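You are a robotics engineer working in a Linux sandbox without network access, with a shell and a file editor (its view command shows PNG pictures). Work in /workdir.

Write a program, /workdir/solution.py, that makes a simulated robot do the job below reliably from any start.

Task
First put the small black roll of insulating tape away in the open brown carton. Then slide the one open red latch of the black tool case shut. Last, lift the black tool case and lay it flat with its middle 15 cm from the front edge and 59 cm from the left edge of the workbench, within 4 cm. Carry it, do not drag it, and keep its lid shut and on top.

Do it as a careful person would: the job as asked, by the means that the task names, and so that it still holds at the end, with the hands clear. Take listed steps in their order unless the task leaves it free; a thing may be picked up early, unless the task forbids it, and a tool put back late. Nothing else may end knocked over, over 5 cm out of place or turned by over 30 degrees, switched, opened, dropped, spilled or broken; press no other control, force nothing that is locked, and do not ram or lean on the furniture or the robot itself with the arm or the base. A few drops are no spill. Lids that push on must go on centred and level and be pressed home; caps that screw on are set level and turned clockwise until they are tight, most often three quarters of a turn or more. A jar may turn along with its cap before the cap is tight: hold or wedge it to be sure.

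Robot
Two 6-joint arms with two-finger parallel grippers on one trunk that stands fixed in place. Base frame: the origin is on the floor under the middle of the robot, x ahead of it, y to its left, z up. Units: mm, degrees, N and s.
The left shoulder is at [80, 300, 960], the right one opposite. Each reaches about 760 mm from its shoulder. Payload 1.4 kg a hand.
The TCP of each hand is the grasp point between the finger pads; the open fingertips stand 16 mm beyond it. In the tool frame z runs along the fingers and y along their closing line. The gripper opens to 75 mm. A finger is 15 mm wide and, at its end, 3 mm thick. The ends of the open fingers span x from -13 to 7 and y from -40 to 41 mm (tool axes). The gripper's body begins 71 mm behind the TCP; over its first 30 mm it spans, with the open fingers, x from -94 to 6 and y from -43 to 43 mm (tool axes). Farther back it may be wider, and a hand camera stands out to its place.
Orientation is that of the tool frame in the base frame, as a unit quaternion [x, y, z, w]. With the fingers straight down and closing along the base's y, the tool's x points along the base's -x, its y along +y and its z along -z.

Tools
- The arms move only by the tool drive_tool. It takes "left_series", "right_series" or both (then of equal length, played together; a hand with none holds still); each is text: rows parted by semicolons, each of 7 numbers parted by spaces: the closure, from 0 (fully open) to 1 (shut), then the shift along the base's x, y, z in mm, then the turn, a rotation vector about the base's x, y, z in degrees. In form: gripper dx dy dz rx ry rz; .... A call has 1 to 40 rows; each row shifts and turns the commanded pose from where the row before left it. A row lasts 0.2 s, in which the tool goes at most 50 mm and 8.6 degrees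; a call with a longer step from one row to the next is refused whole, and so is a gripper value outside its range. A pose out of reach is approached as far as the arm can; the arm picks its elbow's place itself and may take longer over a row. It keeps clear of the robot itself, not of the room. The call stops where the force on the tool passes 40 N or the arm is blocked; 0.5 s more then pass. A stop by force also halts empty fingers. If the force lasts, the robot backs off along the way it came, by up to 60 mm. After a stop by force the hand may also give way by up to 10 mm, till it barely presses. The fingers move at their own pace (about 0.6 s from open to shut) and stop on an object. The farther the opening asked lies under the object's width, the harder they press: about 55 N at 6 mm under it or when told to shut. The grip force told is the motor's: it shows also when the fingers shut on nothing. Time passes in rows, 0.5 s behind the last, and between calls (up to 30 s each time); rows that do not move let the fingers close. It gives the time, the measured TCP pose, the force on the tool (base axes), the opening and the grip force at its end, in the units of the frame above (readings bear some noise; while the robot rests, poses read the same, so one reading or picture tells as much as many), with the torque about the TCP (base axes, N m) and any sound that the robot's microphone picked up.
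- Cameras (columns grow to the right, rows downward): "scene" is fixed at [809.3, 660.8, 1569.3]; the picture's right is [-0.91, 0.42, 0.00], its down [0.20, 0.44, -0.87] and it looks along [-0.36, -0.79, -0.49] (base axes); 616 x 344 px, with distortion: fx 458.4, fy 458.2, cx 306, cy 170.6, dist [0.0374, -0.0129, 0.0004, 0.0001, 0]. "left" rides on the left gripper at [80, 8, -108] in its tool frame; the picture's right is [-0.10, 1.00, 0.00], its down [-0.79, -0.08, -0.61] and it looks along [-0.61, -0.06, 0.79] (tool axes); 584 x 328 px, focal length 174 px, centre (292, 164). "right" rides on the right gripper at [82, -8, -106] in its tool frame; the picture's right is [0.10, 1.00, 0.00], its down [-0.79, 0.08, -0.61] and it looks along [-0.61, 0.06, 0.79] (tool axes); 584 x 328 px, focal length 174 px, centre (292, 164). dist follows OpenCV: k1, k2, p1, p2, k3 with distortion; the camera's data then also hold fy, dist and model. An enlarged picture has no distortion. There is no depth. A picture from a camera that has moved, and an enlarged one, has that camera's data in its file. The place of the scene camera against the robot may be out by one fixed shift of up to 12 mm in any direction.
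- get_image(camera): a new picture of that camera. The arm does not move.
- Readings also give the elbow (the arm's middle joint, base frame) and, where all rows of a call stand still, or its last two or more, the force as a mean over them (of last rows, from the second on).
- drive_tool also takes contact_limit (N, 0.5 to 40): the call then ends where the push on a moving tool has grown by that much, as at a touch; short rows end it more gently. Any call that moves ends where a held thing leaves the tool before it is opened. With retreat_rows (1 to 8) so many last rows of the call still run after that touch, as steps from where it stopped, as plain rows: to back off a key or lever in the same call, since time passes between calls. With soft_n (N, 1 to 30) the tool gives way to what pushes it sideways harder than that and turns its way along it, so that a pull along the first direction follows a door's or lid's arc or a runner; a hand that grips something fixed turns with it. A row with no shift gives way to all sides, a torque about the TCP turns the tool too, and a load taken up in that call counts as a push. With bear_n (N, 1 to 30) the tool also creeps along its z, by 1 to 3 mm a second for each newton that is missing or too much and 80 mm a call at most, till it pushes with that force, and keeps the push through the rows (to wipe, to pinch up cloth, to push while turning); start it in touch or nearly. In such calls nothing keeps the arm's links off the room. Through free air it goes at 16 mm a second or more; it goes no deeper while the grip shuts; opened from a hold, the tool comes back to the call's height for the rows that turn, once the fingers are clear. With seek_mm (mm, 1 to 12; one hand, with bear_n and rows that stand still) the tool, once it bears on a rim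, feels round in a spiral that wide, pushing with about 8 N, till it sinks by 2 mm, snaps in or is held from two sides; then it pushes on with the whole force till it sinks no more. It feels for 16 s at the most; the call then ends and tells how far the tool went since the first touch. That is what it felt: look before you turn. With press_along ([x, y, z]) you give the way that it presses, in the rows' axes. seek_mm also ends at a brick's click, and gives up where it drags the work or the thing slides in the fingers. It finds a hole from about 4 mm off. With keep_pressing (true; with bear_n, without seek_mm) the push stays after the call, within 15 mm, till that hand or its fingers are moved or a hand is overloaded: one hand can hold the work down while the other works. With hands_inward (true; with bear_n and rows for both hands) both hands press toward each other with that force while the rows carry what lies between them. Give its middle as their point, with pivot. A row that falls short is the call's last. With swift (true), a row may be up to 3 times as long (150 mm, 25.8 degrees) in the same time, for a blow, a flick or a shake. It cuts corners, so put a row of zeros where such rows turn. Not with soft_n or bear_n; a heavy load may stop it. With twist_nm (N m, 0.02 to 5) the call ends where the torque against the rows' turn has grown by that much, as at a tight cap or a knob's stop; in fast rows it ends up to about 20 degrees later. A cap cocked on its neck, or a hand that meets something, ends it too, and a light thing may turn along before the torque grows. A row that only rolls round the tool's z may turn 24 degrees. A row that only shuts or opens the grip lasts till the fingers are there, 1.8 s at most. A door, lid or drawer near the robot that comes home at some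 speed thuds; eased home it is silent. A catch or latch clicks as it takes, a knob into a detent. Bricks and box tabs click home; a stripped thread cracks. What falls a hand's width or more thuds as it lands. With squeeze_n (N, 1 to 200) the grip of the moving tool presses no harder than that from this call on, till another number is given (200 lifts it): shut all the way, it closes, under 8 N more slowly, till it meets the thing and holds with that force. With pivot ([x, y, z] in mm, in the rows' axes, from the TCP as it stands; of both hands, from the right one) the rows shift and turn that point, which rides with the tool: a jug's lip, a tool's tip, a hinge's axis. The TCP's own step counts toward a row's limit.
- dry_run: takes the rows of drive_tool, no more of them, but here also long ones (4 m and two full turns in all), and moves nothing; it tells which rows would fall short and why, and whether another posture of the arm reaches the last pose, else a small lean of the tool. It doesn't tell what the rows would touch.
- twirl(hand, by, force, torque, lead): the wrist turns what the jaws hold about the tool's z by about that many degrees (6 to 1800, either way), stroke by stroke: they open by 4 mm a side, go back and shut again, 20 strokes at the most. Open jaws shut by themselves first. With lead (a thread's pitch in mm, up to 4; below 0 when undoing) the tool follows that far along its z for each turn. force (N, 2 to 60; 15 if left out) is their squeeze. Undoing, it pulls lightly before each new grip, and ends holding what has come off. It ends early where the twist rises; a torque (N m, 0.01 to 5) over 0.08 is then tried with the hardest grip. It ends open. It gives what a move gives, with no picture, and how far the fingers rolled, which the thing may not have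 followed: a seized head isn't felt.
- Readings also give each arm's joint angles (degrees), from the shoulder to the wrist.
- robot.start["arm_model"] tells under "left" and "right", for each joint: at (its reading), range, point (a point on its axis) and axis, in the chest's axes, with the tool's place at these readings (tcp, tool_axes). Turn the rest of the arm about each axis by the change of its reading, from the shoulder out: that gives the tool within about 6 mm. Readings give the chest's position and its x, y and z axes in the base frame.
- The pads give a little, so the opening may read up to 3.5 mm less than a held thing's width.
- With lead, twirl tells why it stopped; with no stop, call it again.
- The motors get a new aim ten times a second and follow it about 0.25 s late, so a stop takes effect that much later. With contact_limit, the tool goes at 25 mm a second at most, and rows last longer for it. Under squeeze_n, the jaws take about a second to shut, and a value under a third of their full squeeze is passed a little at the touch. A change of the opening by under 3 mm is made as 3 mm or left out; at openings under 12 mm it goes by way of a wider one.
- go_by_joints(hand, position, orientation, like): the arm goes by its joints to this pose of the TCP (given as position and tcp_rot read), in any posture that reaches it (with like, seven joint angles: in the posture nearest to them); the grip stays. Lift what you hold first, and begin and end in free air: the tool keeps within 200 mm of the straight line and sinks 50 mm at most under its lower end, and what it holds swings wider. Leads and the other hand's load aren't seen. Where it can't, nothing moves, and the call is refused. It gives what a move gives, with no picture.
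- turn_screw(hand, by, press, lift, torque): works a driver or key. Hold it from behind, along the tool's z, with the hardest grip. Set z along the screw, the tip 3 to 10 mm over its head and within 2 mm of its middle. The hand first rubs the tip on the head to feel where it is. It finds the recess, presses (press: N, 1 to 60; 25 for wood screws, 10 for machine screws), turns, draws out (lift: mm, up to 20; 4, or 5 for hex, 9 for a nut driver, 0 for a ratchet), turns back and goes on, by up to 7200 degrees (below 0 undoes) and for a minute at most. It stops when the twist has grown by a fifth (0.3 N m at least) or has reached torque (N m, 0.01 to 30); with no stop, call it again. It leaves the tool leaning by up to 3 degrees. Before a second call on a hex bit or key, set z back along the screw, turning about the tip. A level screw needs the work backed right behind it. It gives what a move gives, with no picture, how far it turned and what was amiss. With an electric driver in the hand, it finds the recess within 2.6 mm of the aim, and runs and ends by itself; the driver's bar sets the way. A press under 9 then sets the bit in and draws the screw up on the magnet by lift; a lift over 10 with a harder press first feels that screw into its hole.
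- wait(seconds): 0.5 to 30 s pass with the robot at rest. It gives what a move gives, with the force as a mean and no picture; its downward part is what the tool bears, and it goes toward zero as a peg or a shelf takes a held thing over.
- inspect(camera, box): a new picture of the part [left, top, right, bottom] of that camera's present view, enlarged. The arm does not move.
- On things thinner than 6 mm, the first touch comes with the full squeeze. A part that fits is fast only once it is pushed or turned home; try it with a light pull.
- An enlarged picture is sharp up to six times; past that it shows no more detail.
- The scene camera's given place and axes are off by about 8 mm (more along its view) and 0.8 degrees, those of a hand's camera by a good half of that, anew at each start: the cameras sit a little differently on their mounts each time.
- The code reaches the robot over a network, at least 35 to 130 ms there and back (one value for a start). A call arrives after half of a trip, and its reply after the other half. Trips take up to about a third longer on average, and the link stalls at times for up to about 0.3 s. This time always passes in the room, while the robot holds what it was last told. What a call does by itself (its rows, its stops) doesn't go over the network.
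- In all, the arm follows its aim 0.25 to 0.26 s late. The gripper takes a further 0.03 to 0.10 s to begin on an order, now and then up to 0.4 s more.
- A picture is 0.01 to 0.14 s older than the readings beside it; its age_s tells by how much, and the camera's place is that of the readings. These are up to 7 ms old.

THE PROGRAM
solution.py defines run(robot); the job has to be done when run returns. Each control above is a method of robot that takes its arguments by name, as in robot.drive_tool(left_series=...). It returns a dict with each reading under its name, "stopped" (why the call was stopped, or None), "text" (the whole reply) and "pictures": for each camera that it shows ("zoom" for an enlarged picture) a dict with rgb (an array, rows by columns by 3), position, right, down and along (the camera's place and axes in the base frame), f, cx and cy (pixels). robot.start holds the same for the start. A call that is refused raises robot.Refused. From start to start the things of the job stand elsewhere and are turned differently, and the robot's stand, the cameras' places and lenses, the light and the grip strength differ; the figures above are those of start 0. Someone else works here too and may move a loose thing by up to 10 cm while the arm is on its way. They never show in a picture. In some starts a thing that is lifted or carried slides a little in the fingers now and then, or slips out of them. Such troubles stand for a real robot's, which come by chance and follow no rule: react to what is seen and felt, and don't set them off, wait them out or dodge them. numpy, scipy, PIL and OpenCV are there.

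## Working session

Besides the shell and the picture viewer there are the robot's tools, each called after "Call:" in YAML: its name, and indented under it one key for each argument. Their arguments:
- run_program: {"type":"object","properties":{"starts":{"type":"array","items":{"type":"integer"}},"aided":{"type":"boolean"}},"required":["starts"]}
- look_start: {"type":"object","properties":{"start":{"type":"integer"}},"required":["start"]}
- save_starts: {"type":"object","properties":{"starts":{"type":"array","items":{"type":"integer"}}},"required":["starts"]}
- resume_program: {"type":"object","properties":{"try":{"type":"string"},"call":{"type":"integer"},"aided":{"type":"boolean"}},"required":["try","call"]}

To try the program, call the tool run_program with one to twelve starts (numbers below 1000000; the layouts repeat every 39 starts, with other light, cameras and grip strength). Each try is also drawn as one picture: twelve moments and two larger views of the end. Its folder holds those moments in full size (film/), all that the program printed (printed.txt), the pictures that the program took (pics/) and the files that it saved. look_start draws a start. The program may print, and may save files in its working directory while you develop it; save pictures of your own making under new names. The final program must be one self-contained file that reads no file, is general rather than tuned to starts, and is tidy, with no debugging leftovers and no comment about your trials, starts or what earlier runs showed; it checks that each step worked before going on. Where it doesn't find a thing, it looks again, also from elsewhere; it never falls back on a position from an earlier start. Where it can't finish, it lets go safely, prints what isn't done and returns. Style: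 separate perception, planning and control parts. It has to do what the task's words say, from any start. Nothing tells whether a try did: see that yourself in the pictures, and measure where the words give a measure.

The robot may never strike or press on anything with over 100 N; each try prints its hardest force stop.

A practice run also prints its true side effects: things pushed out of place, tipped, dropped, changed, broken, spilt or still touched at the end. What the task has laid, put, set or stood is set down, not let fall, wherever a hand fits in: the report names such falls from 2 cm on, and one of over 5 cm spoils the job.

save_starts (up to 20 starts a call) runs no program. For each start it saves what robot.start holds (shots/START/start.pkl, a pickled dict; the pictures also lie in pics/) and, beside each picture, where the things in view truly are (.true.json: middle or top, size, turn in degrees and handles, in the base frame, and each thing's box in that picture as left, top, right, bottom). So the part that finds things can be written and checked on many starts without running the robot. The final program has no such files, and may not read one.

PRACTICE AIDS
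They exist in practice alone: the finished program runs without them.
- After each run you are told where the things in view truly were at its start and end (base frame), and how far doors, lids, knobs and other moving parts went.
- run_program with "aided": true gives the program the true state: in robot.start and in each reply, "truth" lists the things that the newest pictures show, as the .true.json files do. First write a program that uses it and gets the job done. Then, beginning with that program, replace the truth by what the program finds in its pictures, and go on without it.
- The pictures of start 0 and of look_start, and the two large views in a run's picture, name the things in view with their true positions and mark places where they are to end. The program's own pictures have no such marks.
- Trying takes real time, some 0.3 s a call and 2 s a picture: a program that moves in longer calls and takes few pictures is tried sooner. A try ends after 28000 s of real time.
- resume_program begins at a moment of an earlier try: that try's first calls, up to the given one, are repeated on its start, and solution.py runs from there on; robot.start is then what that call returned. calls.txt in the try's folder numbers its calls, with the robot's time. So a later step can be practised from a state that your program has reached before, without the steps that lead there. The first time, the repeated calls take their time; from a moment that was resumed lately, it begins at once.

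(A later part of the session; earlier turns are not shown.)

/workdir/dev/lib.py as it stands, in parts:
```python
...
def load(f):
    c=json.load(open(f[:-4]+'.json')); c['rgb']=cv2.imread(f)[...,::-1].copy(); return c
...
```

Call:
run_program:
  starts: [129,132,122]
  aided: true

```text
start 129: the program ran to its end; ended at 265 s after 116 calls; force stops 0; side effects: none; picture: runs/061_start129/film.png
truly, at the start (base frame, mm): insulating tape roll middle [670.0, -470.0, 984.0], turned -90.0 degrees; small carton middle [447.0, -114.0, 934.0], turned 64.0 degrees; left case latch middle [561.0, -308.0, 938.0], slid to 26.0 (shut 0.0, open 26.0); tool case middle [663.0, -435.0, 919.0], turned -90.0 degrees; workbench top top [680.0, -710.0, 900.0], turned -90.0 degrees; back carton flap middle [389.0, -86.0, 1001.0], turned to -0.0 degrees (shut -100.0, open 104.0); side carton flap middle [467.0, -72.0, 986.0], turned to 0.0 degrees (shut -130.0, open 80.0); cable scrap middle [683.0, 440.0, 904.0], turned -90.0 degrees; right case latch middle [548.0, -539.0, 938.0], slid to 0.0 (shut 0.0, open 26.0); tool case lid middle [665.0, -435.0, 962.0], turned to -0.0 degrees (shut 0.0, open 175.0); wired control panel middle [696.0, -133.0, 922.0], turned -90.0 degrees
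truly, at the end (base frame, mm): insulating tape roll middle [459.0, -120.0, 932.0], turned -3.0 degrees; small carton middle [447.0, -114.0, 934.0], turned 64.0 degrees; left case latch middle [364.0, -317.0, 938.0], slid to 0.0 (shut 0.0, open 26.0); tool case middle [487.0, -412.0, 919.0], turned -86.0 degrees; workbench top top [680.0, -710.0, 900.0], turned -90.0 degrees; tool case lid middle [488.0, -412.0, 962.0], turned to -0.0 degrees (shut 0.0, open 175.0); right case latch middle [380.0, -525.0, 938.0], slid to 0.0 (shut 0.0, open 26.0); cable scrap middle [622.0, 421.0, 904.0], turned -50.0 degrees; back carton flap middle [389.0, -86.0, 1001.0], turned to -0.0 degrees (shut -100.0, open 104.0); side carton flap middle [467.0, -72.0, 986.0], turned to 0.0 degrees (shut -130.0, open 80.0); brass spacer middle [474.0, -104.0, 914.0], turned 104.0 degrees; flux pen middle [641.0, -651.0, 910.0], turned 138.0 degrees
truly, parts that move: left case latch slides from 0 (shut) to 26 (open) mm: 26 at the start, -0 to 26 on the way, 0 at the end; back carton flap turns from -100 (shut) to 104 (open) degrees: -0 at the start, -0 to -0 on the way, -0 at the end; side carton flap turns from -130 (shut) to 80 (open) degrees: 0 at the start, 0 to 0 on the way, 0 at the end; right case latch slides from 0 (shut) to 26 (open) mm: 0 at the start, 0 to 0 on the way, 0 at the end; tool case lid turns from 0 (shut) to 175 (open) degrees: -0 at the start, -0 to -0 on the way, -0 at the end; lamp upper arm turns from -30 (shut) to 50 (open) degrees: -0 at the start, -0 to -0 on the way, -0 at the end; drill trigger slides from 0 (shut) to 8 (open) mm: -0 at the start, -0 to -0 on the way, -0 at the end; lamp lower arm turns from -3 (shut) to 45 (open) degrees: -0 at the start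, -0 to -0 on the way, -0 at the end
 #78 heard click
Done.

start 132: the program ran to its end; ended at 314 s after 149 calls; force stops 0; side effects: none; picture: runs/061_start132/film.png
truly, at the start (base frame, mm): insulating tape roll middle [670.0, -370.0, 984.0], turned -90.0 degrees; small carton middle [435.0, 53.0, 934.0], turned 94.0 degrees; left case latch middle [561.0, -208.0, 938.0], slid to 26.0 (shut 0.0, open 26.0); tool case middle [663.0, -335.0, 919.0], turned -90.0 degrees; workbench top top [680.0, -610.0, 900.0], turned -90.0 degrees; side carton flap middle [432.0, 100.0, 986.0], turned to 0.0 degrees (shut -130.0, open 80.0); back carton flap middle [371.0, 49.0, 1001.0], turned to -0.0 degrees (shut -100.0, open 104.0); brass spacer middle [457.0, 29.0, 914.0], turned 94.0 degrees; right case latch middle [548.0, -439.0, 938.0], slid to 0.0 (shut 0.0, open 26.0); cable scrap middle [622.0, 521.0, 904.0], turned -50.0 degrees; cable scrap middle [683.0, 540.0, 904.0], turned -90.0 degrees; tool case lid middle [665.0, -335.0, 962.0], turned to -0.0 degrees (shut 0.0, open 175.0); flux pen middle [641.0, -551.0, 910.0], turned 138.0 degrees; flux pen cap middle [636.0, -583.0, 910.0], turned 99.0 degrees; wired control panel middle [696.0, -33.0, 922.0], turned -90.0 degrees
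truly, at the end (base frame, mm): insulating tape roll middle [450.0, 49.0, 932.0], turned 4.0 degrees; small carton middle [435.0, 53.0, 934.0], turned 94.0 degrees; left case latch middle [392.0, -247.0, 938.0], slid to 0.0 (shut 0.0, open 26.0); tool case middle [502.0, -357.0, 919.0], turned -93.0 degrees; workbench top top [680.0, -610.0, 900.0], turned -90.0 degrees; tool case lid middle [503.0, -357.0, 962.0], turned to -0.0 degrees (shut 0.0, open 175.0); side carton flap middle [432.0, 100.0, 986.0], turned to 0.0 degrees (shut -130.0, open 80.0); right case latch middle [382.0, -455.0, 938.0], slid to 0.0 (shut 0.0, open 26.0); back carton flap middle [371.0, 49.0, 1001.0], turned to -0.0 degrees (shut -100.0, open 104.0); brass spacer middle [457.0, 29.0, 914.0], turned 94.0 degrees; cable scrap middle [622.0, 521.0, 904.0], turned -50.0 degrees; cable scrap middle [683.0, 540.0, 904.0], turned -90.0 degrees; flux pen middle [641.0, -551.0, 910.0], turned 138.0 degrees; flux pen cap middle [636.0, -583.0, 910.0], turned 99.0 degrees
truly, parts that move: left case latch slides from 0 (shut) to 26 (open) mm: 26 at the start, -0 to 26 on the way, 0 at the end; side carton flap turns from -130 (shut) to 80 (open) degrees: 0 at the start, 0 to 0 on the way, 0 at the end; back carton flap turns from -100 (shut) to 104 (open) degrees: -0 at the start, -0 to -0 on the way, -0 at the end; right case latch slides from 0 (shut) to 26 (open) mm: 0 at the start, 0 to 0 on the way, 0 at the end; tool case lid turns from 0 (shut) to 175 (open) degrees: -0 at the start, -0 to -0 on the way, -0 at the end; lamp upper arm turns from -30 (shut) to 50 (open) degrees: -0 at the start, -0 to -0 on the way, -0 at the end; drill trigger slides from 0 (shut) to 8 (open) mm: -0 at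 the start, -0 to -0 on the way, -0 at the end; lamp lower arm turns from -3 (shut) to 45 (open) degrees: -0 at the start, -0 to -0 on the way, -0 at the end
 #102 heard click
Done.

start 122: the program ran to its end; ended at 302 s after 139 calls; force stops 0; side effects: none; picture: runs/061_start122/film.png
truly, at the start (base frame, mm): insulating tape roll middle [620.0, -420.0, 984.0], turned -90.0 degrees; small carton middle [441.0, -30.0, 934.0], turned -24.0 degrees; left case latch middle [511.0, -258.0, 938.0], slid to 26.0 (shut 0.0, open 26.0); tool case middle [613.0, -385.0, 919.0], turned -90.0 degrees; cable scrap middle [572.0, 471.0, 904.0], turned -50.0 degrees; cable scrap middle [633.0, 490.0, 904.0], turned -90.0 degrees; right case latch middle [498.0, -489.0, 938.0], slid to 0.0 (shut 0.0, open 26.0); back carton flap middle [467.0, 29.0, 1001.0], turned to -0.0 degrees (shut -100.0, open 104.0); brass spacer middle [439.0, -29.0, 914.0], turned -4.0 degrees; brass spacer middle [452.0, -57.0, 914.0], turned 16.0 degrees; side carton flap middle [484.0, -49.0, 986.0], turned to 0.0 degrees (shut -130.0, open 80.0); lamp swivel middle [778.0, 49.0, 1002.0], turned to -0.0 degrees (shut -100.0, open 5.0); tool case lid middle [615.0, -385.0, 962.0], turned to -0.0 degrees (shut 0.0, open 175.0); wired control panel middle [646.0, -83.0, 922.0], turned -90.0 degrees; lamp clamp cord middle [898.0, 104.0, 912.0]
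truly, at the end (base frame, mm): insulating tape roll middle [430.0, -46.0, 932.0], turned -114.0 degrees; small carton middle [441.0, -30.0, 934.0], turned -24.0 degrees; left case latch middle [330.0, -305.0, 938.0], slid to 0.0 (shut 0.0, open 26.0); tool case middle [443.0, -411.0, 919.0], turned -91.0 degrees; workbench top top [630.0, -660.0, 900.0], turned -90.0 degrees; cable scrap middle [572.0, 471.0, 904.0], turned -50.0 degrees; tool case lid middle [445.0, -411.0, 962.0], turned to -0.0 degrees (shut 0.0, open 175.0); cable scrap middle [633.0, 490.0, 904.0], turned -90.0 degrees; right case latch middle [327.0, -514.0, 938.0], slid to 0.0 (shut 0.0, open 26.0); back carton flap middle [467.0, 29.0, 1001.0], turned to -0.0 degrees (shut -100.0, open 104.0); side carton flap middle [484.0, -49.0, 986.0], turned to 0.0 degrees (shut -130.0, open 80.0); lamp swivel middle [778.0, 49.0, 1002.0], turned to -0.0 degrees (shut -100.0, open 5.0); wired control panel middle [646.0, -83.0, 922.0], turned -90.0 degrees; flux pen middle [591.0, -601.0, 910.0], turned 138.0 degrees; lamp clamp cord middle [898.0, 104.0, 912.0]; flux pen cap middle [586.0, -633.0, 910.0], turned 99.0 degrees
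truly, parts that move: left case latch slides from 0 (shut) to 26 (open) mm: 26 at the start, -0 to 26 on the way, 0 at the end; right case latch slides from 0 (shut) to 26 (open) mm: 0 at the start, 0 to 0 on the way, 0 at the end; back carton flap turns from -100 (shut) to 104 (open) degrees: -0 at the start, -0 to -0 on the way, -0 at the end; side carton flap turns from -130 (shut) to 80 (open) degrees: 0 at the start, 0 to 0 on the way, 0 at the end; lamp swivel turns from -100 (shut) to 5 (open) degrees: -0 at the start, -0 to -0 on the way, -0 at the end; tool case lid turns from 0 (shut) to 175 (open) degrees: -0 at the start, -0 to -0 on the way, -0 at the end; lamp upper arm turns from -30 (shut) to 50 (open) degrees: -0 at the start, -0 to -0 on the way, -0 at the end; lamp lower arm turns from -3 (shut) to 45 (open) degrees: -0 at the start, -0 to -0 on the way, -0 at the end
 #98 heard click
Done.
```

```bash
cd /workdir; cat > dev/ge.py <<'E'
import pickle,sys,glob,numpy as np,re
np.set_printoptions(suppress=True,precision=1,linewidth=200)
for d in sys.argv[1:]:
    L=pickle.load(open(d+'/log.pkl','rb')); print(d)
    for e in L:
        if e[0]=='fit' and e[2][:4] in ('work','tool'):
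            _,call,name,v,g,spread,val,m,t=e
            print('  ',call,name[:4],'m%.2f'%m,val,'cam',v['camera'][0].round(), 'err',val[:2]-np.array(t['centre'][:2]) if t else None)
E
python3 dev/ge.py runs/061_*; cat src/b_engine.py
```

```text
runs/061_start122
   4 work m0.41 [295.2 194.2 897.7  -0.1   0.6  -3.1  -1.8] cam [ 241.  310. 1114.] err [-4.8 -5.8]
   7 work m0.47 [293.5 195.4 899.3  -0.1  -0.2  -3.   -2.1] cam [ 218.  270. 1124.] err [-6.5 -4.6]
   10 tool m0.47 [ 609.  -380.1  935.5   -0.1    0.1    0.1    0. ] cam [ 253.  664. 1569.] err [-4.   4.9]
   14 tool m0.29 [ 622.1 -378.2  927.6    1.5   -0.     3.8    1.2] cam [ 302. -355. 1181.] err [9.1 6.8]
   14 tool m0.29 [ 622.7 -372.3  927.4    3.2   -0.1    3.8   -0.5] cam [ 302. -355. 1181.] err [ 9.7 12.7]
   76 tool m0.30 [ 622.5 -379.   925.8    2.1   -0.1    3.5    0.4] cam [ 320. -357. 1177.] err [9.5 6. ]
   76 tool m0.30 [ 622.6 -380.4  925.8    2.     0.1    3.5    0.7] cam [ 320. -357. 1177.] err [9.6 4.6]
   103 tool m0.31 [ 625.4 -378.2  924.7    2.1    0.     3.5    0. ] cam [ 319. -352. 1174.] err [10.4  6.8]
   103 tool m0.30 [ 625.2 -380.2  924.7    1.6    0.1    3.5    0.6] cam [ 319. -352. 1174.] err [10.2  4.8]
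   106 tool m0.50 [ 625.8 -380.9  919.2    1.8   -0.4    3.1   -0.2] cam [ 497. -288. 1246.] err [10.8  4.1]
   109 tool m0.37 [ 622.9 -372.4  925.1    1.5    0.5    2.6    0.2] cam [ 457. -270. 1104.] err [ 7.9 12.6]
   113 tool m0.33 [ 622.7 -372.6  926.5    1.3    0.4    2.7    0. ] cam [ 463. -258. 1087.] err [ 7.7 12.4]
   139 tool m0.37 [ 453.8 -401.3  926.2    1.     0.4    3.8    0.6] cam [ 178. -351. 1188.] err [10.8  9.7]
runs/061_start129
   4 work m0.37 [339.4 157.1 903.7  -0.   -0.7   2.   -0.7] cam [ 226.  310. 1124.] err [-10.6   7.1]
   7 work m0.40 [337.7 157.6 904.8  -0.   -0.4   2.4  -1. ] cam [ 202.  268. 1137.] err [-12.3   7.6]
   10 tool m0.52 [ 653.2 -454.5  936.7   -0.7    0.5   -0.1    0. ] cam [ 822.  481. 1779.] err [ -9.8 -19.5]
   14 tool m0.25 [ 666.  -447.2  937.3   -2.5    2.1   -3.3   -0.8] cam [ 349. -392. 1164.] err [  3.  -12.2]
   14 tool m0.23 [ 664.2 -452.2  937.6   -4.4    1.8   -3.4    0.8] cam [ 349. -392. 1164.] err [  1.2 -17.2]
   65 tool m0.31 [ 667.6 -447.6  938.7   -3.     2.    -2.9   -0.4] cam [ 365. -388. 1156.] err [  4.6 -12.6]
   65 tool m0.31 [ 668.7 -445.3  938.3   -2.8    1.8   -2.8   -0.9] cam [ 365. -388. 1156.] err [  5.7 -10.3]
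   82 tool m0.31 [ 668.7 -448.8  939.2   -3.2    2.1   -2.5   -0.2] cam [ 364. -388. 1168.] err [  4.7 -12.8]
   82 tool m0.31 [ 668.  -451.2  939.    -3.9    2.1   -2.7    0.5] cam [ 364. -388. 1168.] err [  4.  -15.2]
   85 tool m0.45 [ 667.4 -446.4  941.4   -3.3    1.5   -2.7    0. ] cam [ 520. -352. 1249.] err [  3.4 -10.4]
   88 tool m0.41 [ 667.6 -448.7  939.1   -3.5    0.7   -1.9   -0.5] cam [ 505. -329. 1125.] err [  3.6 -12.7]
   90 tool m0.36 [ 667.1 -449.3  938.8   -3.8   -0.1   -1.7   -0.8] cam [ 515. -326. 1094.] err [  3.1 -13.3]
   116 tool m0.39 [ 493.1 -425.9  939.5    0.3    1.4   -1.8    0.7] cam [ 228. -374. 1197.] err [  6.1 -13.9]
   116 tool m0.39 [ 493.3 -423.   939.4    1.2    1.3   -1.8   -0.3] cam [ 228. -374. 1197.] err [  6.3 -11. ]
runs/061_start132
   4 work m0.53 [351.  250.7 900.1  -0.    0.3  -2.2  -0.3] cam [ 232.  312. 1122.] err [1.  0.7]
   7 work m0.63 [356.7 248.1 898.4  -0.   -0.2  -0.8  -0.2] cam [ 209.  271. 1135.] err [ 6.7 -1.9]
   10 tool m0.46 [ 673.6 -359.7  931.7    0.2    0.4    0.3    0. ] cam [ 434.  583. 1752.] err [ 10.6 -24.7]
   15 tool m0.31 [ 669.1 -334.8  927.2    1.6   -1.5    4.2    1.9] cam [ 369. -342. 1183.] err [6.1 0.2]
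   15 tool m0.31 [ 668.3 -328.1  927.3    3.5   -1.7    4.1   -0.2] cam [ 369. -342. 1183.] err [5.3 6.9]
   80 tool m0.31 [ 668.9 -332.1  927.     2.6   -1.7    3.8    0.8] cam [ 373. -325. 1170.] err [5.9 2.9]
   80 tool m0.30 [ 668.7 -328.   926.9    3.9   -1.8    3.7   -0.5] cam [ 373. -325. 1170.] err [5.7 7. ]
   110 tool m0.31 [ 671.2 -328.5  926.4    2.8   -1.8    3.8    0.3] cam [ 367. -326. 1176.] err [6.2 6.5]
   110 tool m0.30 [ 671.2 -330.4  926.4    2.4   -1.7    3.8    0.8] cam [ 367. -326. 1176.] err [6.2 4.6]
   113 tool m0.52 [ 674.8 -332.9  919.2    2.5   -2.     3.5   -0.3] cam [ 521. -250. 1247.] err [9.8 2.1]
   116 tool m0.38 [ 671.2 -326.3  923.8    2.8   -1.     2.9    0.5] cam [ 504. -225. 1110.] err [6.2 8.7]
   119 tool m0.35 [ 670.7 -325.8  925.7    2.5   -1.     3.     0.4] cam [ 513. -221. 1085.] err [5.7 9.2]
   149 tool m0.36 [ 508.2 -349.8  926.9    0.3   -1.4    4.2    0.1] cam [ 234. -332. 1192.] err [6.2 7.2]
# ======================================================================================================
# Perception: pictures, and fitting a known shape to them
# ======================================================================================================
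SPOT, STEP, LINE = 0, 1, 2      # how often a cue's direction goes round when its mark is turned once


def blurred(image, sigma):
    return cv2.GaussianBlur(image, (0, 0), sigma)


def saturated(field, knee):
    return field / (np.linalg.norm(field, axis=-1, keepdims=True) + knee)


def gradient(image, sigma=0.8):
    smooth = blurred(image, sigma)
    return np.dstack([cv2.Sobel(smooth, -1, 1, 0, scale=1 / 8), cv2.Sobel(smooth, -1, 0, 1, scale=1 / 8)])


def as_spots(image):
    return np.dstack([image, np.zeros_like(image)])


class View:
    """A picture with its camera. Its cues are fields of 2-vectors that marks of a shape are matched to."""

    def __init__(self, picture, pivot=None):
        self.rgb = np.asarray(picture["rgb"], np.float32)
        self.camera = Pose(vec(*picture["position"]),
                           np.array([picture["right"], picture["down"], picture["along"]], float).T)
        self.focal = vec(picture["f"], picture.get("fy") or picture["f"])
        self.centre = vec(picture["cx"], picture["cy"])
        self.radial = vec(*picture["dist"][:2]) if picture.get("dist") is not None else np.zeros(2)
        self.pivot = self.camera.p if pivot is None else pivot      # its errors of direction turn about this
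        self.size = vec(*self.rgb.shape[1::-1])
        self.clear = np.ones(self.rgb.shape[:2], np.float32)
        self.light = np.log(self.rgb.mean(axis=2) + 12)
        self.fields = {}

    def project(self, points):
        local = self.camera.local(points)
        flat = local[..., :2] / np.maximum(local[..., 2:], 1)
        if self.radial.any():
            r2 = np.minimum((flat ** 2).sum(axis=-1, keepdims=True), 1)
            flat = flat * (1 + r2 * (self.radial[0] + r2 * self.radial[1]))
        return flat * self.focal + self.centre

    def on_level(self, pixels, height):
        rays = np.insert((pixels - self.centre) / self.focal, 2, 1, axis=-1) @ self.camera.R.T
        return self.camera.p + rays * (height - self.camera.p[2]) / rays[..., 2:]

    def placed(self, values):
        """Origins and axes at which things appear, for rows of a Sighting's values."""
        lean = turn(values[:, 4:])
        origins = np.einsum("hij,hj->hi", lean, values[:, :3] - self.pivot) + self.pivot
        return origins, lean @ turn(values[:, 3:4] * Z)

    def seen_pose(self, values):
        (p,), (R,) = self.placed(values[None])
        return Pose(p, R)

    def pixels_per_mm(self, point):
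        return self.focal[0] / max(self.camera.local(point)[2], 60)

    def hide(self, solids):
        """Leave out what lies behind these convex sets of points."""
        for points in solids:
            points = points[self.camera.local(points)[:, 2] > 5]
            if len(points) > 2:
                cv2.fillConvexPoly(self.clear, cv2.convexHull(self.project(points).astype(np.int32)), 0)
        self.clear = cv2.erode(self.clear, np.ones((7, 7)))
        self.fields.clear()

    def read(self, image, pixels):
        grid = pixels.reshape(-1, pixels.shape[-2], 2).astype(np.float32)
        return cv2.remap(image, grid, None, cv2.INTER_LINEAR).reshape(pixels.shape[:-1] + image.shape[2:])

    def field(self, cue, blur):
        key = cue, round(2 * np.log2(blur)) if blur > 0.7 else None
        if key not in self.fields:
            if key[1] is None:
                self.fields[key] = (cue.measure(self) * self.clear[..., None]).astype(np.float32)
            else:
                sigma, sharp = 2 ** (key[1] / 2), self.field(cue, 0)
                band = blurred(sharp, sigma) - blurred(sharp, 3 * sigma + 2)
                self.fields[key] = band * float(np.hypot(1.2, sigma / 1.2))
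        return self.fields[key]

    def redness(self):
        r, g, b = np.moveaxis(self.rgb, 2, 0)
        return np.clip(((r - np.maximum(g, b)) / (r + 30) - 0.22) / 0.2, 0, 1)

    def brownness(self):
        r, g, b = np.moveaxis(self.rgb, 2, 0)
        warm = np.clip(((r - b) / (r + 15) - 0.2) / 0.15, 0, 1)
        return warm * np.clip((g - b) / (np.abs(r - b) + 1) / 0.15 - 1.5, 0, 1)


@dataclass(frozen=True)
class Cue:
    order: int
    measure: callable


def dark_lines(view):
    total = 0
    for sigma in (0.9, 1.8):
        smooth = blurred(view.light, sigma) * sigma ** 2
        xx, yy, xy = (cv2.Sobel(smooth, -1, *order, scale=1 / 4) for order in ((2, 0), (0, 2), (1, 1)))
        total = total + np.dstack([xx - yy, 2 * xy]) * (xx + yy > 0)[..., None]
    return saturated(total, 0.01 + np.median(np.abs(total[total != 0])))


def any_edges(view):
    field = 0
    for channel in np.moveaxis(np.log(view.rgb + 20), 2, 0):
        gx, gy = np.moveaxis(gradient(channel), 2, 0)
        field = field + np.dstack([gx * gx - gy * gy, 2 * gx * gy]) / 3
    return saturated(field, 0.03 ** 2)


def white_print(view):
    ground = cv2.medianBlur(view.rgb.mean(axis=2).astype(np.uint8), 21)
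    return as_spots(np.clip((np.log((view.rgb.min(axis=2) + 12) / (ground + 12.0)) - 0.1) / 0.3, 0, 1))


DARK_LINE = Cue(LINE, dark_lines)
EDGE = Cue(LINE, any_edges)
WHITE = Cue(SPOT, white_print)
RED = Cue(SPOT, lambda view: as_spots(view.redness()))
TO_LIGHT = Cue(STEP, lambda view: saturated(gradient(view.light), 0.06))
TO_RED = Cue(STEP, lambda view: saturated(gradient(view.redness()), 0.1))
TO_BROWN = Cue(STEP, lambda view: saturated(gradient(view.brownness()), 0.1))


@dataclass(frozen=True)
class Marks:
    """Points of a shape, in its own frame, at which a cue is expected to run along the tangents."""
    cue: Cue
    points: np.ndarray
    tangents: np.ndarray
    weight: float = 1.0

    def where(self, keep):
        return replace(self, points=self.points[keep], tangents=self.tangents[keep])

    def rising_to(self, side, eye):
        """For a step cue: the same marks, with the cue's value higher on that side of them."""
        sense = np.sign((np.cross(side, self.tangents) * (eye - self.points)).sum(axis=1, keepdims=True))
        return replace(self, tangents=self.tangents * sense)


def marks_along(cue, corners, spacing, weight=1.0):
    corners = np.array(corners, float)
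    run = np.append(0, np.cumsum(np.linalg.norm(np.diff(corners, axis=0), axis=1)))
    count = max(1, round(run[-1] / spacing))
    at = (np.arange(count) + 0.5) * run[-1] / count
    points = np.stack([np.interp(at, run, column) for column in corners.T], axis=1)
    return Marks(cue, points, unit(np.diff(corners, axis=0))[np.searchsorted(run, at) - 1], weight)


def joined(marks):
    """One set of marks for each cue and weight."""
    groups = {}
    for m in marks:
        if len(m.points):
            groups.setdefault((m.cue, m.weight), []).append(m)
    return [Marks(cue, np.vstack([m.points for m in ms]), np.vstack([m.tangents for m in ms]), weight)
            for (cue, weight), ms in groups.items()]


@dataclass(frozen=True)
class Sighting:
    """A level thing as a camera finds it: x, y, z, yaw, and the rotation vector of the camera's error."""
    values: np.ndarray
    match: float = 0.0

    @property
    def p(self):
        return self.values[:3]

    @property
    def yaw(self):
        return self.values[3]

    @property
    def lean(self):
        return self.values[4:]

    @property
    def pose(self):
        return Pose(self.p, turn(Z * self.yaw))

    def as_read(self, pose):
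        """What the hand that saw this has to read in order to truly stand at the pose."""
        return Pose(pose.p, turn(self.lean) @ pose.R)


def sighting(p, yaw=0.0, lean=(0, 0, 0)):
    return Sighting(vec(*p, yaw, *lean))


class Fit:
    """Fits a shape to one view. A shape is a function from the eye's place in its frame to its marks."""

    def __init__(self, view, shape, guess, spread):
        self.view, self.shape = view, shape
        self.mean, self.spread = guess.values, np.maximum(spread, 1e-3)
        self.scale = view.pixels_per_mm(guess.p) * max(0.4, unit(view.camera.p - guess.p)[2])
        self.marks = self.marks_at(self.mean)

    def marks_at(self, values):
        """The marks as seen with these values; those that come out short in the picture count less."""
        pose = self.view.seen_pose(values)
        marks = joined(self.shape(pose.local(self.view.camera.p)))
        lengths = [np.linalg.norm(self.view.project(pose.apply(m.points + m.tangents))
                                  - self.view.project(pose.apply(m.points)), axis=1) for m in marks]
        usual = np.percentile(np.concatenate(lengths), 75) + 1e-9
        return [replace(m, weight=m.weight * np.clip(length / usual, 0.05, 1)) for m, length in zip(marks, lengths)]

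    def seen(self, marks, placed):
        """Pixels and unit normals (as complex numbers) of the marks, for many placings at once."""
        shift, R = placed
        ends = np.vstack([marks.points, marks.points + marks.tangents]) @ R.transpose(0, 2, 1) + shift[:, None]
        pixels, ahead = np.split(self.view.project(ends), 2, axis=1)
        tangent = (ahead - pixels) @ np.array([1, 1j])
        return pixels, 1j * tangent / (np.abs(tangent) + 1e-9)

    def response(self, cue, pixels, normals, blur):
        field = self.view.read(self.view.field(cue, blur), pixels)
        wanted = normals ** cue.order
        return np.minimum(field[..., 0] * wanted.real + field[..., 1] * wanted.imag, 1)

    def scores(self, values, blur):
        placed = self.view.placed(values)
        total = sum(self.response(m.cue, *self.seen(m, placed), blur) @ m.weight for m in self.marks)
        doubt = (((values - self.mean) / self.spread) ** 2).sum(axis=1)
        return total / sum(m.weight.sum() for m in self.marks) - 0.002 * doubt

    def search(self, rng, tries, blur_mm, last_blur_mm, seeds=12):
        """The best of many random placings, each improved by ever smaller random steps."""
        values = self.mean + self.spread * rng.standard_normal((tries, 7))
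        values[0] = self.mean
        values = values[np.argsort(-self.scores(values, blur_mm * self.scale))[:seeds]]
        extent = max(np.linalg.norm(m.points, axis=1).max() for m in self.marks)
        lever = np.linalg.norm(self.mean[:3] - self.view.pivot) + extent
        for blur in np.geomspace(blur_mm, last_blur_mm, 8):
            step = np.minimum(self.spread / 2, blur * vec(0.7, 0.7, 0.5, 60 / extent, *[35 / lever] * 3))
            variants = values[:, None] + step * rng.standard_normal((len(values), 16, 7))
            variants[:, 0] = values
            scores = self.scores(variants.reshape(-1, 7), blur * self.scale).reshape(len(values), -1)
            values = variants[np.arange(len(values)), scores.argmax(axis=1)]
        order = np.argsort(-scores.max(axis=1))
        return list(zip(scores.max(axis=1)[order], values[order]))

    def refine(self, values, reaches=(7, 5, 4, 3, 2, 2)):
        """Least squares on the distances from the marks to their cues across them, within so many pixels."""
        self.marks = self.marks_at(values)
        for reach in reaches:
            offsets = np.linspace(-reach, reach, 4 * reach + 1)
            placed = self.view.placed(np.vstack([values, values + 0.01 * np.eye(7)]))
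            matrix, right = np.diag(self.spread ** -2), (self.mean - values) / self.spread ** 2
            for m in (m for m in self.marks if m.cue.order != SPOT):
                pixels, normals = self.seen(m, placed)
                across = np.stack([normals[0].real, normals[0].imag], axis=1)
                profile = self.response(m.cue, pixels[0] + offsets[:, None, None] * across, normals[0], 0)
                pull = np.maximum(profile, 0) ** 4 * np.exp(-(offsets[:, None] / reach) ** 2)
                miss = offsets @ pull / (pull.sum(axis=0) + 1e-9)
                trust = m.weight * np.maximum(profile.max(axis=0), 0) ** 2 / (1 + (2 * miss / reach) ** 2) / 2
                slopes = ((pixels[1:] - pixels[0]) * across).sum(axis=2) / 0.01
                matrix, right = matrix + (slopes * trust) @ slopes.T, right + slopes @ (trust * miss)
            values = values + np.linalg.solve(matrix, right)
        return Sighting(values, self.match(values))

    def match(self, values):
        """The mean response of the marks that are in sight; less where over half of them are not."""
        placed = self.view.placed(values[None])
        total = shown = whole = 0
        for m in self.marks:
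            pixels, normals = self.seen(m, placed)
            total += self.response(m.cue, pixels, normals, 0.8)[0] @ m.weight
            shown += self.view.read(self.view.clear, pixels)[0] @ m.weight
            whole += m.weight.sum()
        return float(total / max(shown, whole / 2) - 0.001 * (((values - self.mean) / self.spread) ** 2).sum())


def best_fits(view, shape, guesses, spread, tries=1500, blur_mm=10.0):
    """Sightings of the shape near the guesses, the best first."""
    rng = np.random.default_rng(0)
    found = []
    for guess in guesses:
        fit = Fit(view, shape, guess, vec(*spread))
        for count, blur in ((tries, blur_mm), (2 * tries, blur_mm / 2)):
            found += [(score, values, fit) for score, values in fit.search(rng, count, blur, blur_mm / 5)]
    distinct, keep = [], min(4 + len(guesses) // 4, 8)
    for _, values, fit in sorted(found, key=lambda item: -item[0]):
        if all(np.abs(values - other)[:4].max() > 1.5 * blur_mm for other, _ in distinct) and len(distinct) < keep:
            distinct.append((values, fit))
    return sorted((fit.refine(values) for values, fit in distinct), key=lambda s: -s.match)
```

```bash
cd /workdir; cat > dev/reg.py <<'E'
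import pickle,sys,glob,numpy as np,re,json
np.set_printoptions(suppress=True,precision=2,linewidth=200)
def case0(s):
    for c in ('scene','right','left'):
        for t in json.load(open(f'/workdir/shots/{s%39}/pics/000_{c}.true.json'))['things']:
            if t['name']=='tool case': return np.array(t['centre'])
R={}
for d in sorted(glob.glob('runs/*/log.pkl')):
    n,s=map(int,re.findall(r'(\d+)_start(\d+)',d)[0])
    if n<36: continue
    L=[e for e in pickle.load(open(d,'rb')) if e[0]=='fit' and e[2][:4] in('work','tool')]
    L=[(e[1],e[2][:4],e[6],e[7],e[3]['camera'][0],e[8]) for e in L]
    R.setdefault(s,[]).append((n,case0(s),L))
pickle.dump(R,open('dev/reg.pkl','wb')); print(len(R))
E
time python3 dev/reg.py
```

```text
55
real	0m7.108s
user	0m2.313s
sys	0m3.579s
```

```bash
cd /workdir; cat > dev/reg2.py <<'E'
import pickle,numpy as np
np.set_printoptions(suppress=True,precision=2,linewidth=200)
R=pickle.load(open('dev/reg.pkl','rb'))
C=[];W=[];F=[]
for s,runs in R.items():
    c=w=f=None
    for n,t,L in runs:
        corner=np.array([t[0]-313,t[1]+585,900])
        ws=[e for e in L if e[1]=='work' and e[3]>0.3 and e[4][2]<1300]
        if len(ws)>=2:
            v=np.mean([e[2] for e in ws[-2:]],axis=0); w=np.r_[s,v[:3]-corner,v[3:]]
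        sc=[e for e in L if e[1]=='tool' and e[4][2]>1400]
        hs=[e for e in L if e[1]=='tool' and e[4][2]<1400 and e[3]>0.2]
        if sc and hs:
            first=[e for e in hs if e[0]==hs[0][0]]; e=first[0]
            S=max([x for x in sc if x[0]<e[0]] or sc,key=lambda e:e[3])[2]
            c=np.r_[s,e[2][:3]-(t+[0,0,19]),e[2][3:],S[3]+S[6],S[:2]-t[:2]]
        last=[e for e in hs if e[0]==hs[-1][0]] if hs else []
        if last and last[0][5] and last[0][4][0]<330 and abs(last[0][2][0]-t[0])>100:
            e=last[0]; tt=e[5]; f=np.r_[s,e[2][:3]-(np.array(tt['centre'])+[0,0,19]),e[2][3]-(tt['yaw']+90),e[2][4:]]
    if w is not None: W.append(w)
    if c is not None and np.abs(c[1:3]).max()<40: C.append(c)
    if f is not None and np.abs(f[1:3]).max()<40: F.append(f)
C,W,F=map(np.array,(C,W,F))
def fit(A,y,name):
    A=np.column_stack([A,np.ones(len(y))]); k=np.linalg.lstsq(A,y,rcond=None)[0]; r=y-A@k
    H=np.einsum('ij,ji->i',A,np.linalg.pinv(A)); print(name,len(y),'mean %.1f sd %.1f'%(y.mean(),y.std()),'-> loo %.1f'%np.sqrt(((r/(1-H))**2).mean()),'max %.0f'%np.abs(r).max(),k)
for nm,D in (('corner',W),('case first',C),('case last',F)):
    for i,a in ((1,'x'),(2,'y')):
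        fit(np.column_stack([D[:,3],D[:,4]+D[:,7],D[:,5],D[:,6]]),D[:,i],f'{nm} {a} [z,yaw,lx,ly]')
    fit(D[:,4]+D[:,7],D[:,2],f'{nm} y [yaw]')
print('scene yaw sd',C[:,8].std(),'scene xy sd',C[:,9:].std(axis=0),C[:,9:].mean(axis=0))
fit(C[:,4]+C[:,7]-C[:,8],C[:,2],'case y [yaw-scene yaw]')
fit(np.column_stack([C[:,4]+C[:,7]-C[:,8],C[:,5]]),C[:,2],'case y [yaw-scene yaw, lx]')
fit(np.column_stack([C[:,4]+C[:,7]-C[:,8],C[:,5],C[:,2]-C[:,10]]),C[:,2],'case y [yaw-scene yaw, lx, hand-scene]')
d={int(c[0]):c for c in C}
print('first vs last',np.array([[f[0],*d[int(f[0])][1:3],*f[1:3]] for f in F if int(f[0]) in d]).round(0).T)
E
python3 dev/reg2.py
```

```text
corner x [z,yaw,lx,ly] 38 mean -3.9 sd 5.9 -> loo 5.1 max 12 [-0.39 -0.77 -0.58 -2.75 -4.04]
corner y [z,yaw,lx,ly] 38 mean 1.6 sd 3.2 -> loo 2.1 max 6 [0.98 0.41 1.61 1.   1.41]
corner y [yaw] 38 mean 1.6 sd 3.2 -> loo 3.4 max 7 [-0.08  1.62]
case first x [z,yaw,lx,ly] 55 mean 6.4 sd 1.7 -> loo 1.7 max 4 [0.19 0.24 0.41 0.49 7.13]
case first y [z,yaw,lx,ly] 55 mean -2.6 sd 4.0 -> loo 2.7 max 5 [-0.21  1.39  0.15  0.07 -3.99]
case first y [yaw] 55 mean -2.6 sd 4.0 -> loo 2.8 max 6 [ 1.48 -2.89]
case last x [z,yaw,lx,ly] 24 mean 7.4 sd 1.2 -> loo 1.0 max 2 [-0.38  0.1   0.34 -0.56  6.3 ]
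case last y [z,yaw,lx,ly] 24 mean -2.7 sd 6.5 -> loo 1.7 max 2 [-0.53  2.57  0.68 -0.16 -4.64]
case last y [yaw] 24 mean -2.7 sd 6.5 -> loo 2.7 max 6 [ 2.81 -2.58]
scene yaw sd 0.534599656135442 scene xy sd [14.36 14.48] [  5.2  -11.47]
case y [yaw-scene yaw] 55 mean -2.6 sd 4.0 -> loo 2.9 max 6 [ 1.34 -2.88]
case y [yaw-scene yaw, lx] 55 mean -2.6 sd 4.0 -> loo 2.9 max 6 [ 1.42  0.17 -2.93]
case y [yaw-scene yaw, lx, hand-scene] 55 mean -2.6 sd 4.0 -> loo 2.3 max 6 [ 1.92  0.66 -0.14 -1.86]
first vs last [[ 21.  11.  19.  34.  31.   6.   2.   3.   9.  58.  67.  70.  73.  76.  84.  89.  90.  91.  92.  93.  94. 122. 129. 132.]
 [  2.   5.   8.   8.  10.   7.   7.   7.   9.   8.   5.   8.   5.   6.   6.   5.   5.   5.   6.   6.   6.   9.   3.   6.]
 [ -8.  -9.  -8.  -2.   4.  -2.  -8.  -3.  -2.  -8.  -3.   0.  -1.  -6.  -0.  -5.  -8.  -6.  -7.  -1.   0.   7. -12.   0.]
 [  5.   8.   8.   9.   8.   8.   7.   7.   6.   9.   7.   9.   8.   9.   7.   8.   6.   7.   6.   7.   6.  11.   6.   6.]
 [-10.  -5.  -8.  -2.   5.   1.  -7.  -3.  -6.  -8.   4.   4.  -4.  -4.   0.  -6. -13.  -8.  -7.   9.   1.  10. -14.   7.]]
```

Call:
run_program:
  starts: [130,134,139,140]
  aided: true

```text
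start 130: the program ran to its end; ended at 355 s after 161 calls; force stops 0; side effects: none; picture: runs/062_start130/film.png
truly, at the start (base frame, mm): insulating tape roll middle [720.0, -370.0, 984.0], turned -90.0 degrees; small carton middle [460.0, 50.0, 934.0], turned -60.0 degrees; tool case middle [713.0, -335.0, 919.0], turned -90.0 degrees; workbench top top [730.0, -610.0, 900.0], turned -90.0 degrees; back carton flap middle [516.0, 82.0, 1001.0], turned to -0.0 degrees (shut -100.0, open 104.0); side carton flap middle [483.0, 9.0, 986.0], turned to 0.0 degrees (shut -130.0, open 80.0); right case latch middle [598.0, -439.0, 938.0], slid to 0.0 (shut 0.0, open 26.0); cable scrap middle [672.0, 521.0, 904.0], turned -50.0 degrees; cable scrap middle [733.0, 540.0, 904.0], turned -90.0 degrees; tool case lid middle [715.0, -335.0, 962.0], turned to -0.0 degrees (shut 0.0, open 175.0)
truly, at the end (base frame, mm): insulating tape roll middle [442.0, 46.0, 932.0], turned -79.0 degrees; small carton middle [460.0, 50.0, 934.0], turned -60.0 degrees; left case latch middle [432.0, -230.0, 938.0], slid to 0.0 (shut 0.0, open 26.0); tool case middle [550.0, -331.0, 919.0], turned -88.0 degrees; workbench top top [730.0, -610.0, 900.0], turned -90.0 degrees; right case latch middle [438.0, -439.0, 938.0], slid to 0.0 (shut 0.0, open 26.0); tool case lid middle [552.0, -331.0, 962.0], turned to -0.0 degrees (shut 0.0, open 175.0); back carton flap middle [516.0, 82.0, 1001.0], turned to -0.0 degrees (shut -100.0, open 104.0); side carton flap middle [483.0, 9.0, 986.0], turned to 0.0 degrees (shut -130.0, open 80.0); cable scrap middle [672.0, 521.0, 904.0], turned -50.0 degrees; flux pen middle [691.0, -551.0, 910.0], turned 138.0 degrees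; flux pen cap middle [686.0, -583.0, 910.0], turned 99.0 degrees
truly, parts that move: back carton flap turns from -100 (shut) to 104 (open) degrees: -0 at the start, -0 to -0 on the way, -0 at the end; side carton flap turns from -130 (shut) to 80 (open) degrees: 0 at the start, 0 to 0 on the way, 0 at the end; right case latch slides from 0 (shut) to 26 (open) mm: 0 at the start, 0 to 0 on the way, 0 at the end; tool case lid turns from 0 (shut) to 175 (open) degrees: -0 at the start, -0 to -0 on the way, -0 at the end; left case latch slides from 0 (shut) to 26 (open) mm: 26 at the start, -0 to 26 on the way, 0 at the end; lamp upper arm turns from -30 (shut) to 50 (open) degrees: -0 at the start, -0 to -0 on the way, -0 at the end; drill trigger slides from 0 (shut) to 8 (open) mm: -0 at the start, -0 to -0 on the way, -0 at the end; lamp lower arm turns from -3 (shut) to 45 (open) degrees: -0 at the start, -0 to -0 on the way, -0 at the end
Setback: the tape is not where it was.
 #44 out of reach [3.0, -1.3, 1.2]
 #119 heard click
Done.

start 134: the program ran to its end; ended at 264 s after 128 calls; force stops 0; side effects: none; picture: runs/062_start134/film.png
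truly, at the start (base frame, mm): insulating tape roll middle [620.0, -470.0, 984.0], turned -90.0 degrees; small carton middle [458.0, -82.0, 934.0], turned 40.0 degrees; left case latch middle [511.0, -308.0, 938.0], slid to 26.0 (shut 0.0, open 26.0); tool case middle [613.0, -435.0, 919.0], turned -90.0 degrees; workbench top top [630.0, -710.0, 900.0], turned -90.0 degrees; right case latch middle [498.0, -539.0, 938.0], slid to 0.0 (shut 0.0, open 26.0); back carton flap middle [416.0, -33.0, 1001.0], turned to -0.0 degrees (shut -100.0, open 104.0); tool case lid middle [615.0, -435.0, 962.0], turned to -0.0 degrees (shut 0.0, open 175.0); side carton flap middle [494.0, -52.0, 986.0], turned to 0.0 degrees (shut -130.0, open 80.0); flux pen middle [591.0, -651.0, 910.0], turned 138.0 degrees; brass spacer middle [452.0, -113.0, 914.0], turned 40.0 degrees; brass spacer middle [456.0, -83.0, 914.0], turned 60.0 degrees; flux pen cap middle [586.0, -683.0, 910.0], turned 99.0 degrees
truly, at the end (base frame, mm): insulating tape roll middle [468.0, -98.0, 932.0], turned -36.0 degrees; small carton middle [458.0, -82.0, 934.0], turned 40.0 degrees; left case latch middle [331.0, -328.0, 938.0], slid to 0.0 (shut 0.0, open 26.0); tool case middle [445.0, -433.0, 919.0], turned -90.0 degrees; workbench top top [630.0, -710.0, 900.0], turned -90.0 degrees; tool case lid middle [447.0, -433.0, 962.0], turned to -0.0 degrees (shut 0.0, open 175.0); right case latch middle [330.0, -536.0, 938.0], slid to 0.0 (shut 0.0, open 26.0); cable scrap middle [572.0, 421.0, 904.0], turned -50.0 degrees; back carton flap middle [416.0, -33.0, 1001.0], turned to -0.0 degrees (shut -100.0, open 104.0); cable scrap middle [633.0, 440.0, 904.0], turned -90.0 degrees; side carton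 flap middle [494.0, -52.0, 986.0], turned to 0.0 degrees (shut -130.0, open 80.0); brass spacer middle [456.0, -83.0, 914.0], turned 60.0 degrees; flux pen middle [591.0, -651.0, 910.0], turned 138.0 degrees
truly, parts that move: left case latch slides from 0 (shut) to 26 (open) mm: 26 at the start, -0 to 26 on the way, 0 at the end; right case latch slides from 0 (shut) to 26 (open) mm: 0 at the start, 0 to 0 on the way, 0 at the end; back carton flap turns from -100 (shut) to 104 (open) degrees: -0 at the start, -0 to -0 on the way, -0 at the end; tool case lid turns from 0 (shut) to 175 (open) degrees: -0 at the start, -0 to -0 on the way, -0 at the end; side carton flap turns from -130 (shut) to 80 (open) degrees: 0 at the start, 0 to 0 on the way, 0 at the end; lamp upper arm turns from -30 (shut) to 50 (open) degrees: -0 at the start, -0 to -0 on the way, -0 at the end; lamp lower arm turns from -3 (shut) to 45 (open) degrees: -0 at the start, -0 to -0 on the way, -0 at the end; lamp swivel turns from -100 (shut) to 5 (open) degrees: -0 at the start, -0 to -0 on the way, -0 at the end
 #88 heard click
Done.

start 139: the program ran to its end; ended at 366 s after 159 calls; force stops 0; side effects: none; picture: runs/062_start139/film.png
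truly, at the start (base frame, mm): insulating tape roll middle [670.0, -420.0, 984.0], turned -90.0 degrees; small carton middle [505.0, -116.0, 934.0], turned 97.0 degrees; left case latch middle [561.0, -258.0, 938.0], slid to 26.0 (shut 0.0, open 26.0); tool case middle [663.0, -385.0, 919.0], turned -90.0 degrees; workbench top top [680.0, -660.0, 900.0], turned -90.0 degrees; back carton flap middle [441.0, -123.0, 1001.0], turned to -0.0 degrees (shut -100.0, open 104.0); cable scrap middle [622.0, 471.0, 904.0], turned -50.0 degrees; right case latch middle [548.0, -489.0, 938.0], slid to 0.0 (shut 0.0, open 26.0); side carton flap middle [500.0, -70.0, 986.0], turned to 0.0 degrees (shut -130.0, open 80.0); cable scrap middle [683.0, 490.0, 904.0], turned -90.0 degrees; tool case lid middle [665.0, -385.0, 962.0], turned to -0.0 degrees (shut 0.0, open 175.0); wired control panel middle [696.0, -83.0, 922.0], turned -90.0 degrees; flux pen middle [641.0, -601.0, 910.0], turned 138.0 degrees
truly, at the end (base frame, mm): insulating tape roll middle [528.0, -116.0, 932.0], turned 24.0 degrees; small carton middle [505.0, -116.0, 934.0], turned 97.0 degrees; left case latch middle [389.0, -278.0, 938.0], slid to 0.0 (shut 0.0, open 26.0); tool case middle [501.0, -385.0, 919.0], turned -92.0 degrees; workbench top top [680.0, -660.0, 900.0], turned -90.0 degrees; tool case lid middle [502.0, -385.0, 962.0], turned to -0.0 degrees (shut 0.0, open 175.0); right case latch middle [383.0, -486.0, 938.0], slid to 0.0 (shut 0.0, open 26.0); cable scrap middle [622.0, 471.0, 904.0], turned -50.0 degrees; back carton flap middle [441.0, -123.0, 1001.0], turned to -0.0 degrees (shut -100.0, open 104.0); cable scrap middle [683.0, 490.0, 904.0], turned -90.0 degrees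; side carton flap middle [500.0, -70.0, 986.0], turned to 0.0 degrees (shut -130.0, open 80.0); flux pen middle [641.0, -601.0, 910.0], turned 138.0 degrees
truly, parts that move: left case latch slides from 0 (shut) to 26 (open) mm: 26 at the start, -0 to 26 on the way, 0 at the end; back carton flap turns from -100 (shut) to 104 (open) degrees: -0 at the start, -0 to -0 on the way, -0 at the end; right case latch slides from 0 (shut) to 26 (open) mm: 0 at the start, 0 to 0 on the way, 0 at the end; side carton flap turns from -130 (shut) to 80 (open) degrees: 0 at the start, 0 to 0 on the way, 0 at the end; tool case lid turns from 0 (shut) to 175 (open) degrees: -0 at the start, -0 to -0 on the way, -0 at the end; lamp upper arm turns from -30 (shut) to 50 (open) degrees: -0 at the start, -0 to -0 on the way, -0 at the end; left battery release tab slides from 0 (shut) to 3 (open) mm: -0 at the start, -0 to -0 on the way, -0 at the end; right battery release tab slides from 0 (shut) to 3 (open) mm: -0 at the start, -0 to -0 on the way, -0 at the end
Setback: the wrist bends no further.
 #121 heard click
Done.

start 140: the program ran to its end; ended at 293 s after 132 calls; force stops 0; side effects: none; picture: runs/062_start140/film.png
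truly, at the start (base frame, mm): insulating tape roll middle [670.0, -420.0, 984.0], turned -90.0 degrees; small carton middle [474.0, -69.0, 934.0], turned 106.0 degrees; left case latch middle [561.0, -258.0, 938.0], slid to 26.0 (shut 0.0, open 26.0); tool case middle [663.0, -385.0, 919.0], turned -90.0 degrees; workbench top top [680.0, -660.0, 900.0], turned -90.0 degrees; back carton flap middle [412.0, -87.0, 1001.0], turned to -0.0 degrees (shut -100.0, open 104.0); cable scrap middle [622.0, 471.0, 904.0], turned -50.0 degrees; brass spacer middle [475.0, -71.0, 914.0], turned 126.0 degrees; brass spacer middle [500.0, -88.0, 914.0], turned 106.0 degrees; right case latch middle [548.0, -489.0, 938.0], slid to 0.0 (shut 0.0, open 26.0); brass spacer middle [487.0, -43.0, 914.0], turned 146.0 degrees; side carton flap middle [461.0, -24.0, 986.0], turned to 0.0 degrees (shut -130.0, open 80.0); cable scrap middle [683.0, 490.0, 904.0], turned -90.0 degrees; tool case lid middle [665.0, -385.0, 962.0], turned to -0.0 degrees (shut 0.0, open 175.0); wired control panel middle [696.0, -83.0, 922.0], turned -90.0 degrees; flux pen middle [641.0, -601.0, 910.0], turned 138.0 degrees
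truly, at the end (base frame, mm): insulating tape roll middle [495.0, -64.0, 932.0], turned 18.0 degrees; small carton middle [474.0, -69.0, 934.0], turned 106.0 degrees; left case latch middle [382.0, -294.0, 938.0], slid to 0.0 (shut 0.0, open 26.0); tool case middle [494.0, -402.0, 919.0], turned -92.0 degrees; workbench top top [680.0, -660.0, 900.0], turned -90.0 degrees; tool case lid middle [495.0, -402.0, 962.0], turned to -0.0 degrees (shut 0.0, open 175.0); right case latch middle [375.0, -503.0, 938.0], slid to 0.0 (shut 0.0, open 26.0); cable scrap middle [622.0, 471.0, 904.0], turned -50.0 degrees; back carton flap middle [412.0, -87.0, 1001.0], turned to -0.0 degrees (shut -100.0, open 104.0); cable scrap middle [683.0, 490.0, 904.0], turned -90.0 degrees; side carton flap middle [461.0, -24.0, 986.0], turned to 0.0 degrees (shut -130.0, open 80.0); brass spacer middle [475.0, -71.0, 914.0], turned 126.0 degrees; brass spacer middle [500.0, -88.0, 914.0], turned 106.0 degrees; flux pen middle [641.0, -601.0, 910.0], turned 138.0 degrees; flux pen cap middle [636.0, -633.0, 910.0], turned 99.0 degrees
truly, parts that move: left case latch slides from 0 (shut) to 26 (open) mm: 26 at the start, -0 to 26 on the way, 0 at the end; back carton flap turns from -100 (shut) to 104 (open) degrees: -0 at the start, -0 to -0 on the way, -0 at the end; right case latch slides from 0 (shut) to 26 (open) mm: 0 at the start, 0 to 0 on the way, 0 at the end; side carton flap turns from -130 (shut) to 80 (open) degrees: 0 at the start, 0 to 0 on the way, 0 at the end; tool case lid turns from 0 (shut) to 175 (open) degrees: -0 at the start, -0 to -0 on the way, -0 at the end; lamp lower arm turns from -3 (shut) to 45 (open) degrees: -0 at the start, -0 to -0 on the way,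 -0 at the end; lamp swivel turns from -100 (shut) to 5 (open) degrees: -0 at the start, -0 to -0 on the way, -0 at the end; lamp upper arm turns from -30 (shut) to 50 (open) degrees: -0 at the start, -0 to -0 on the way, -0 at the end
 #89 heard click
Done.
```

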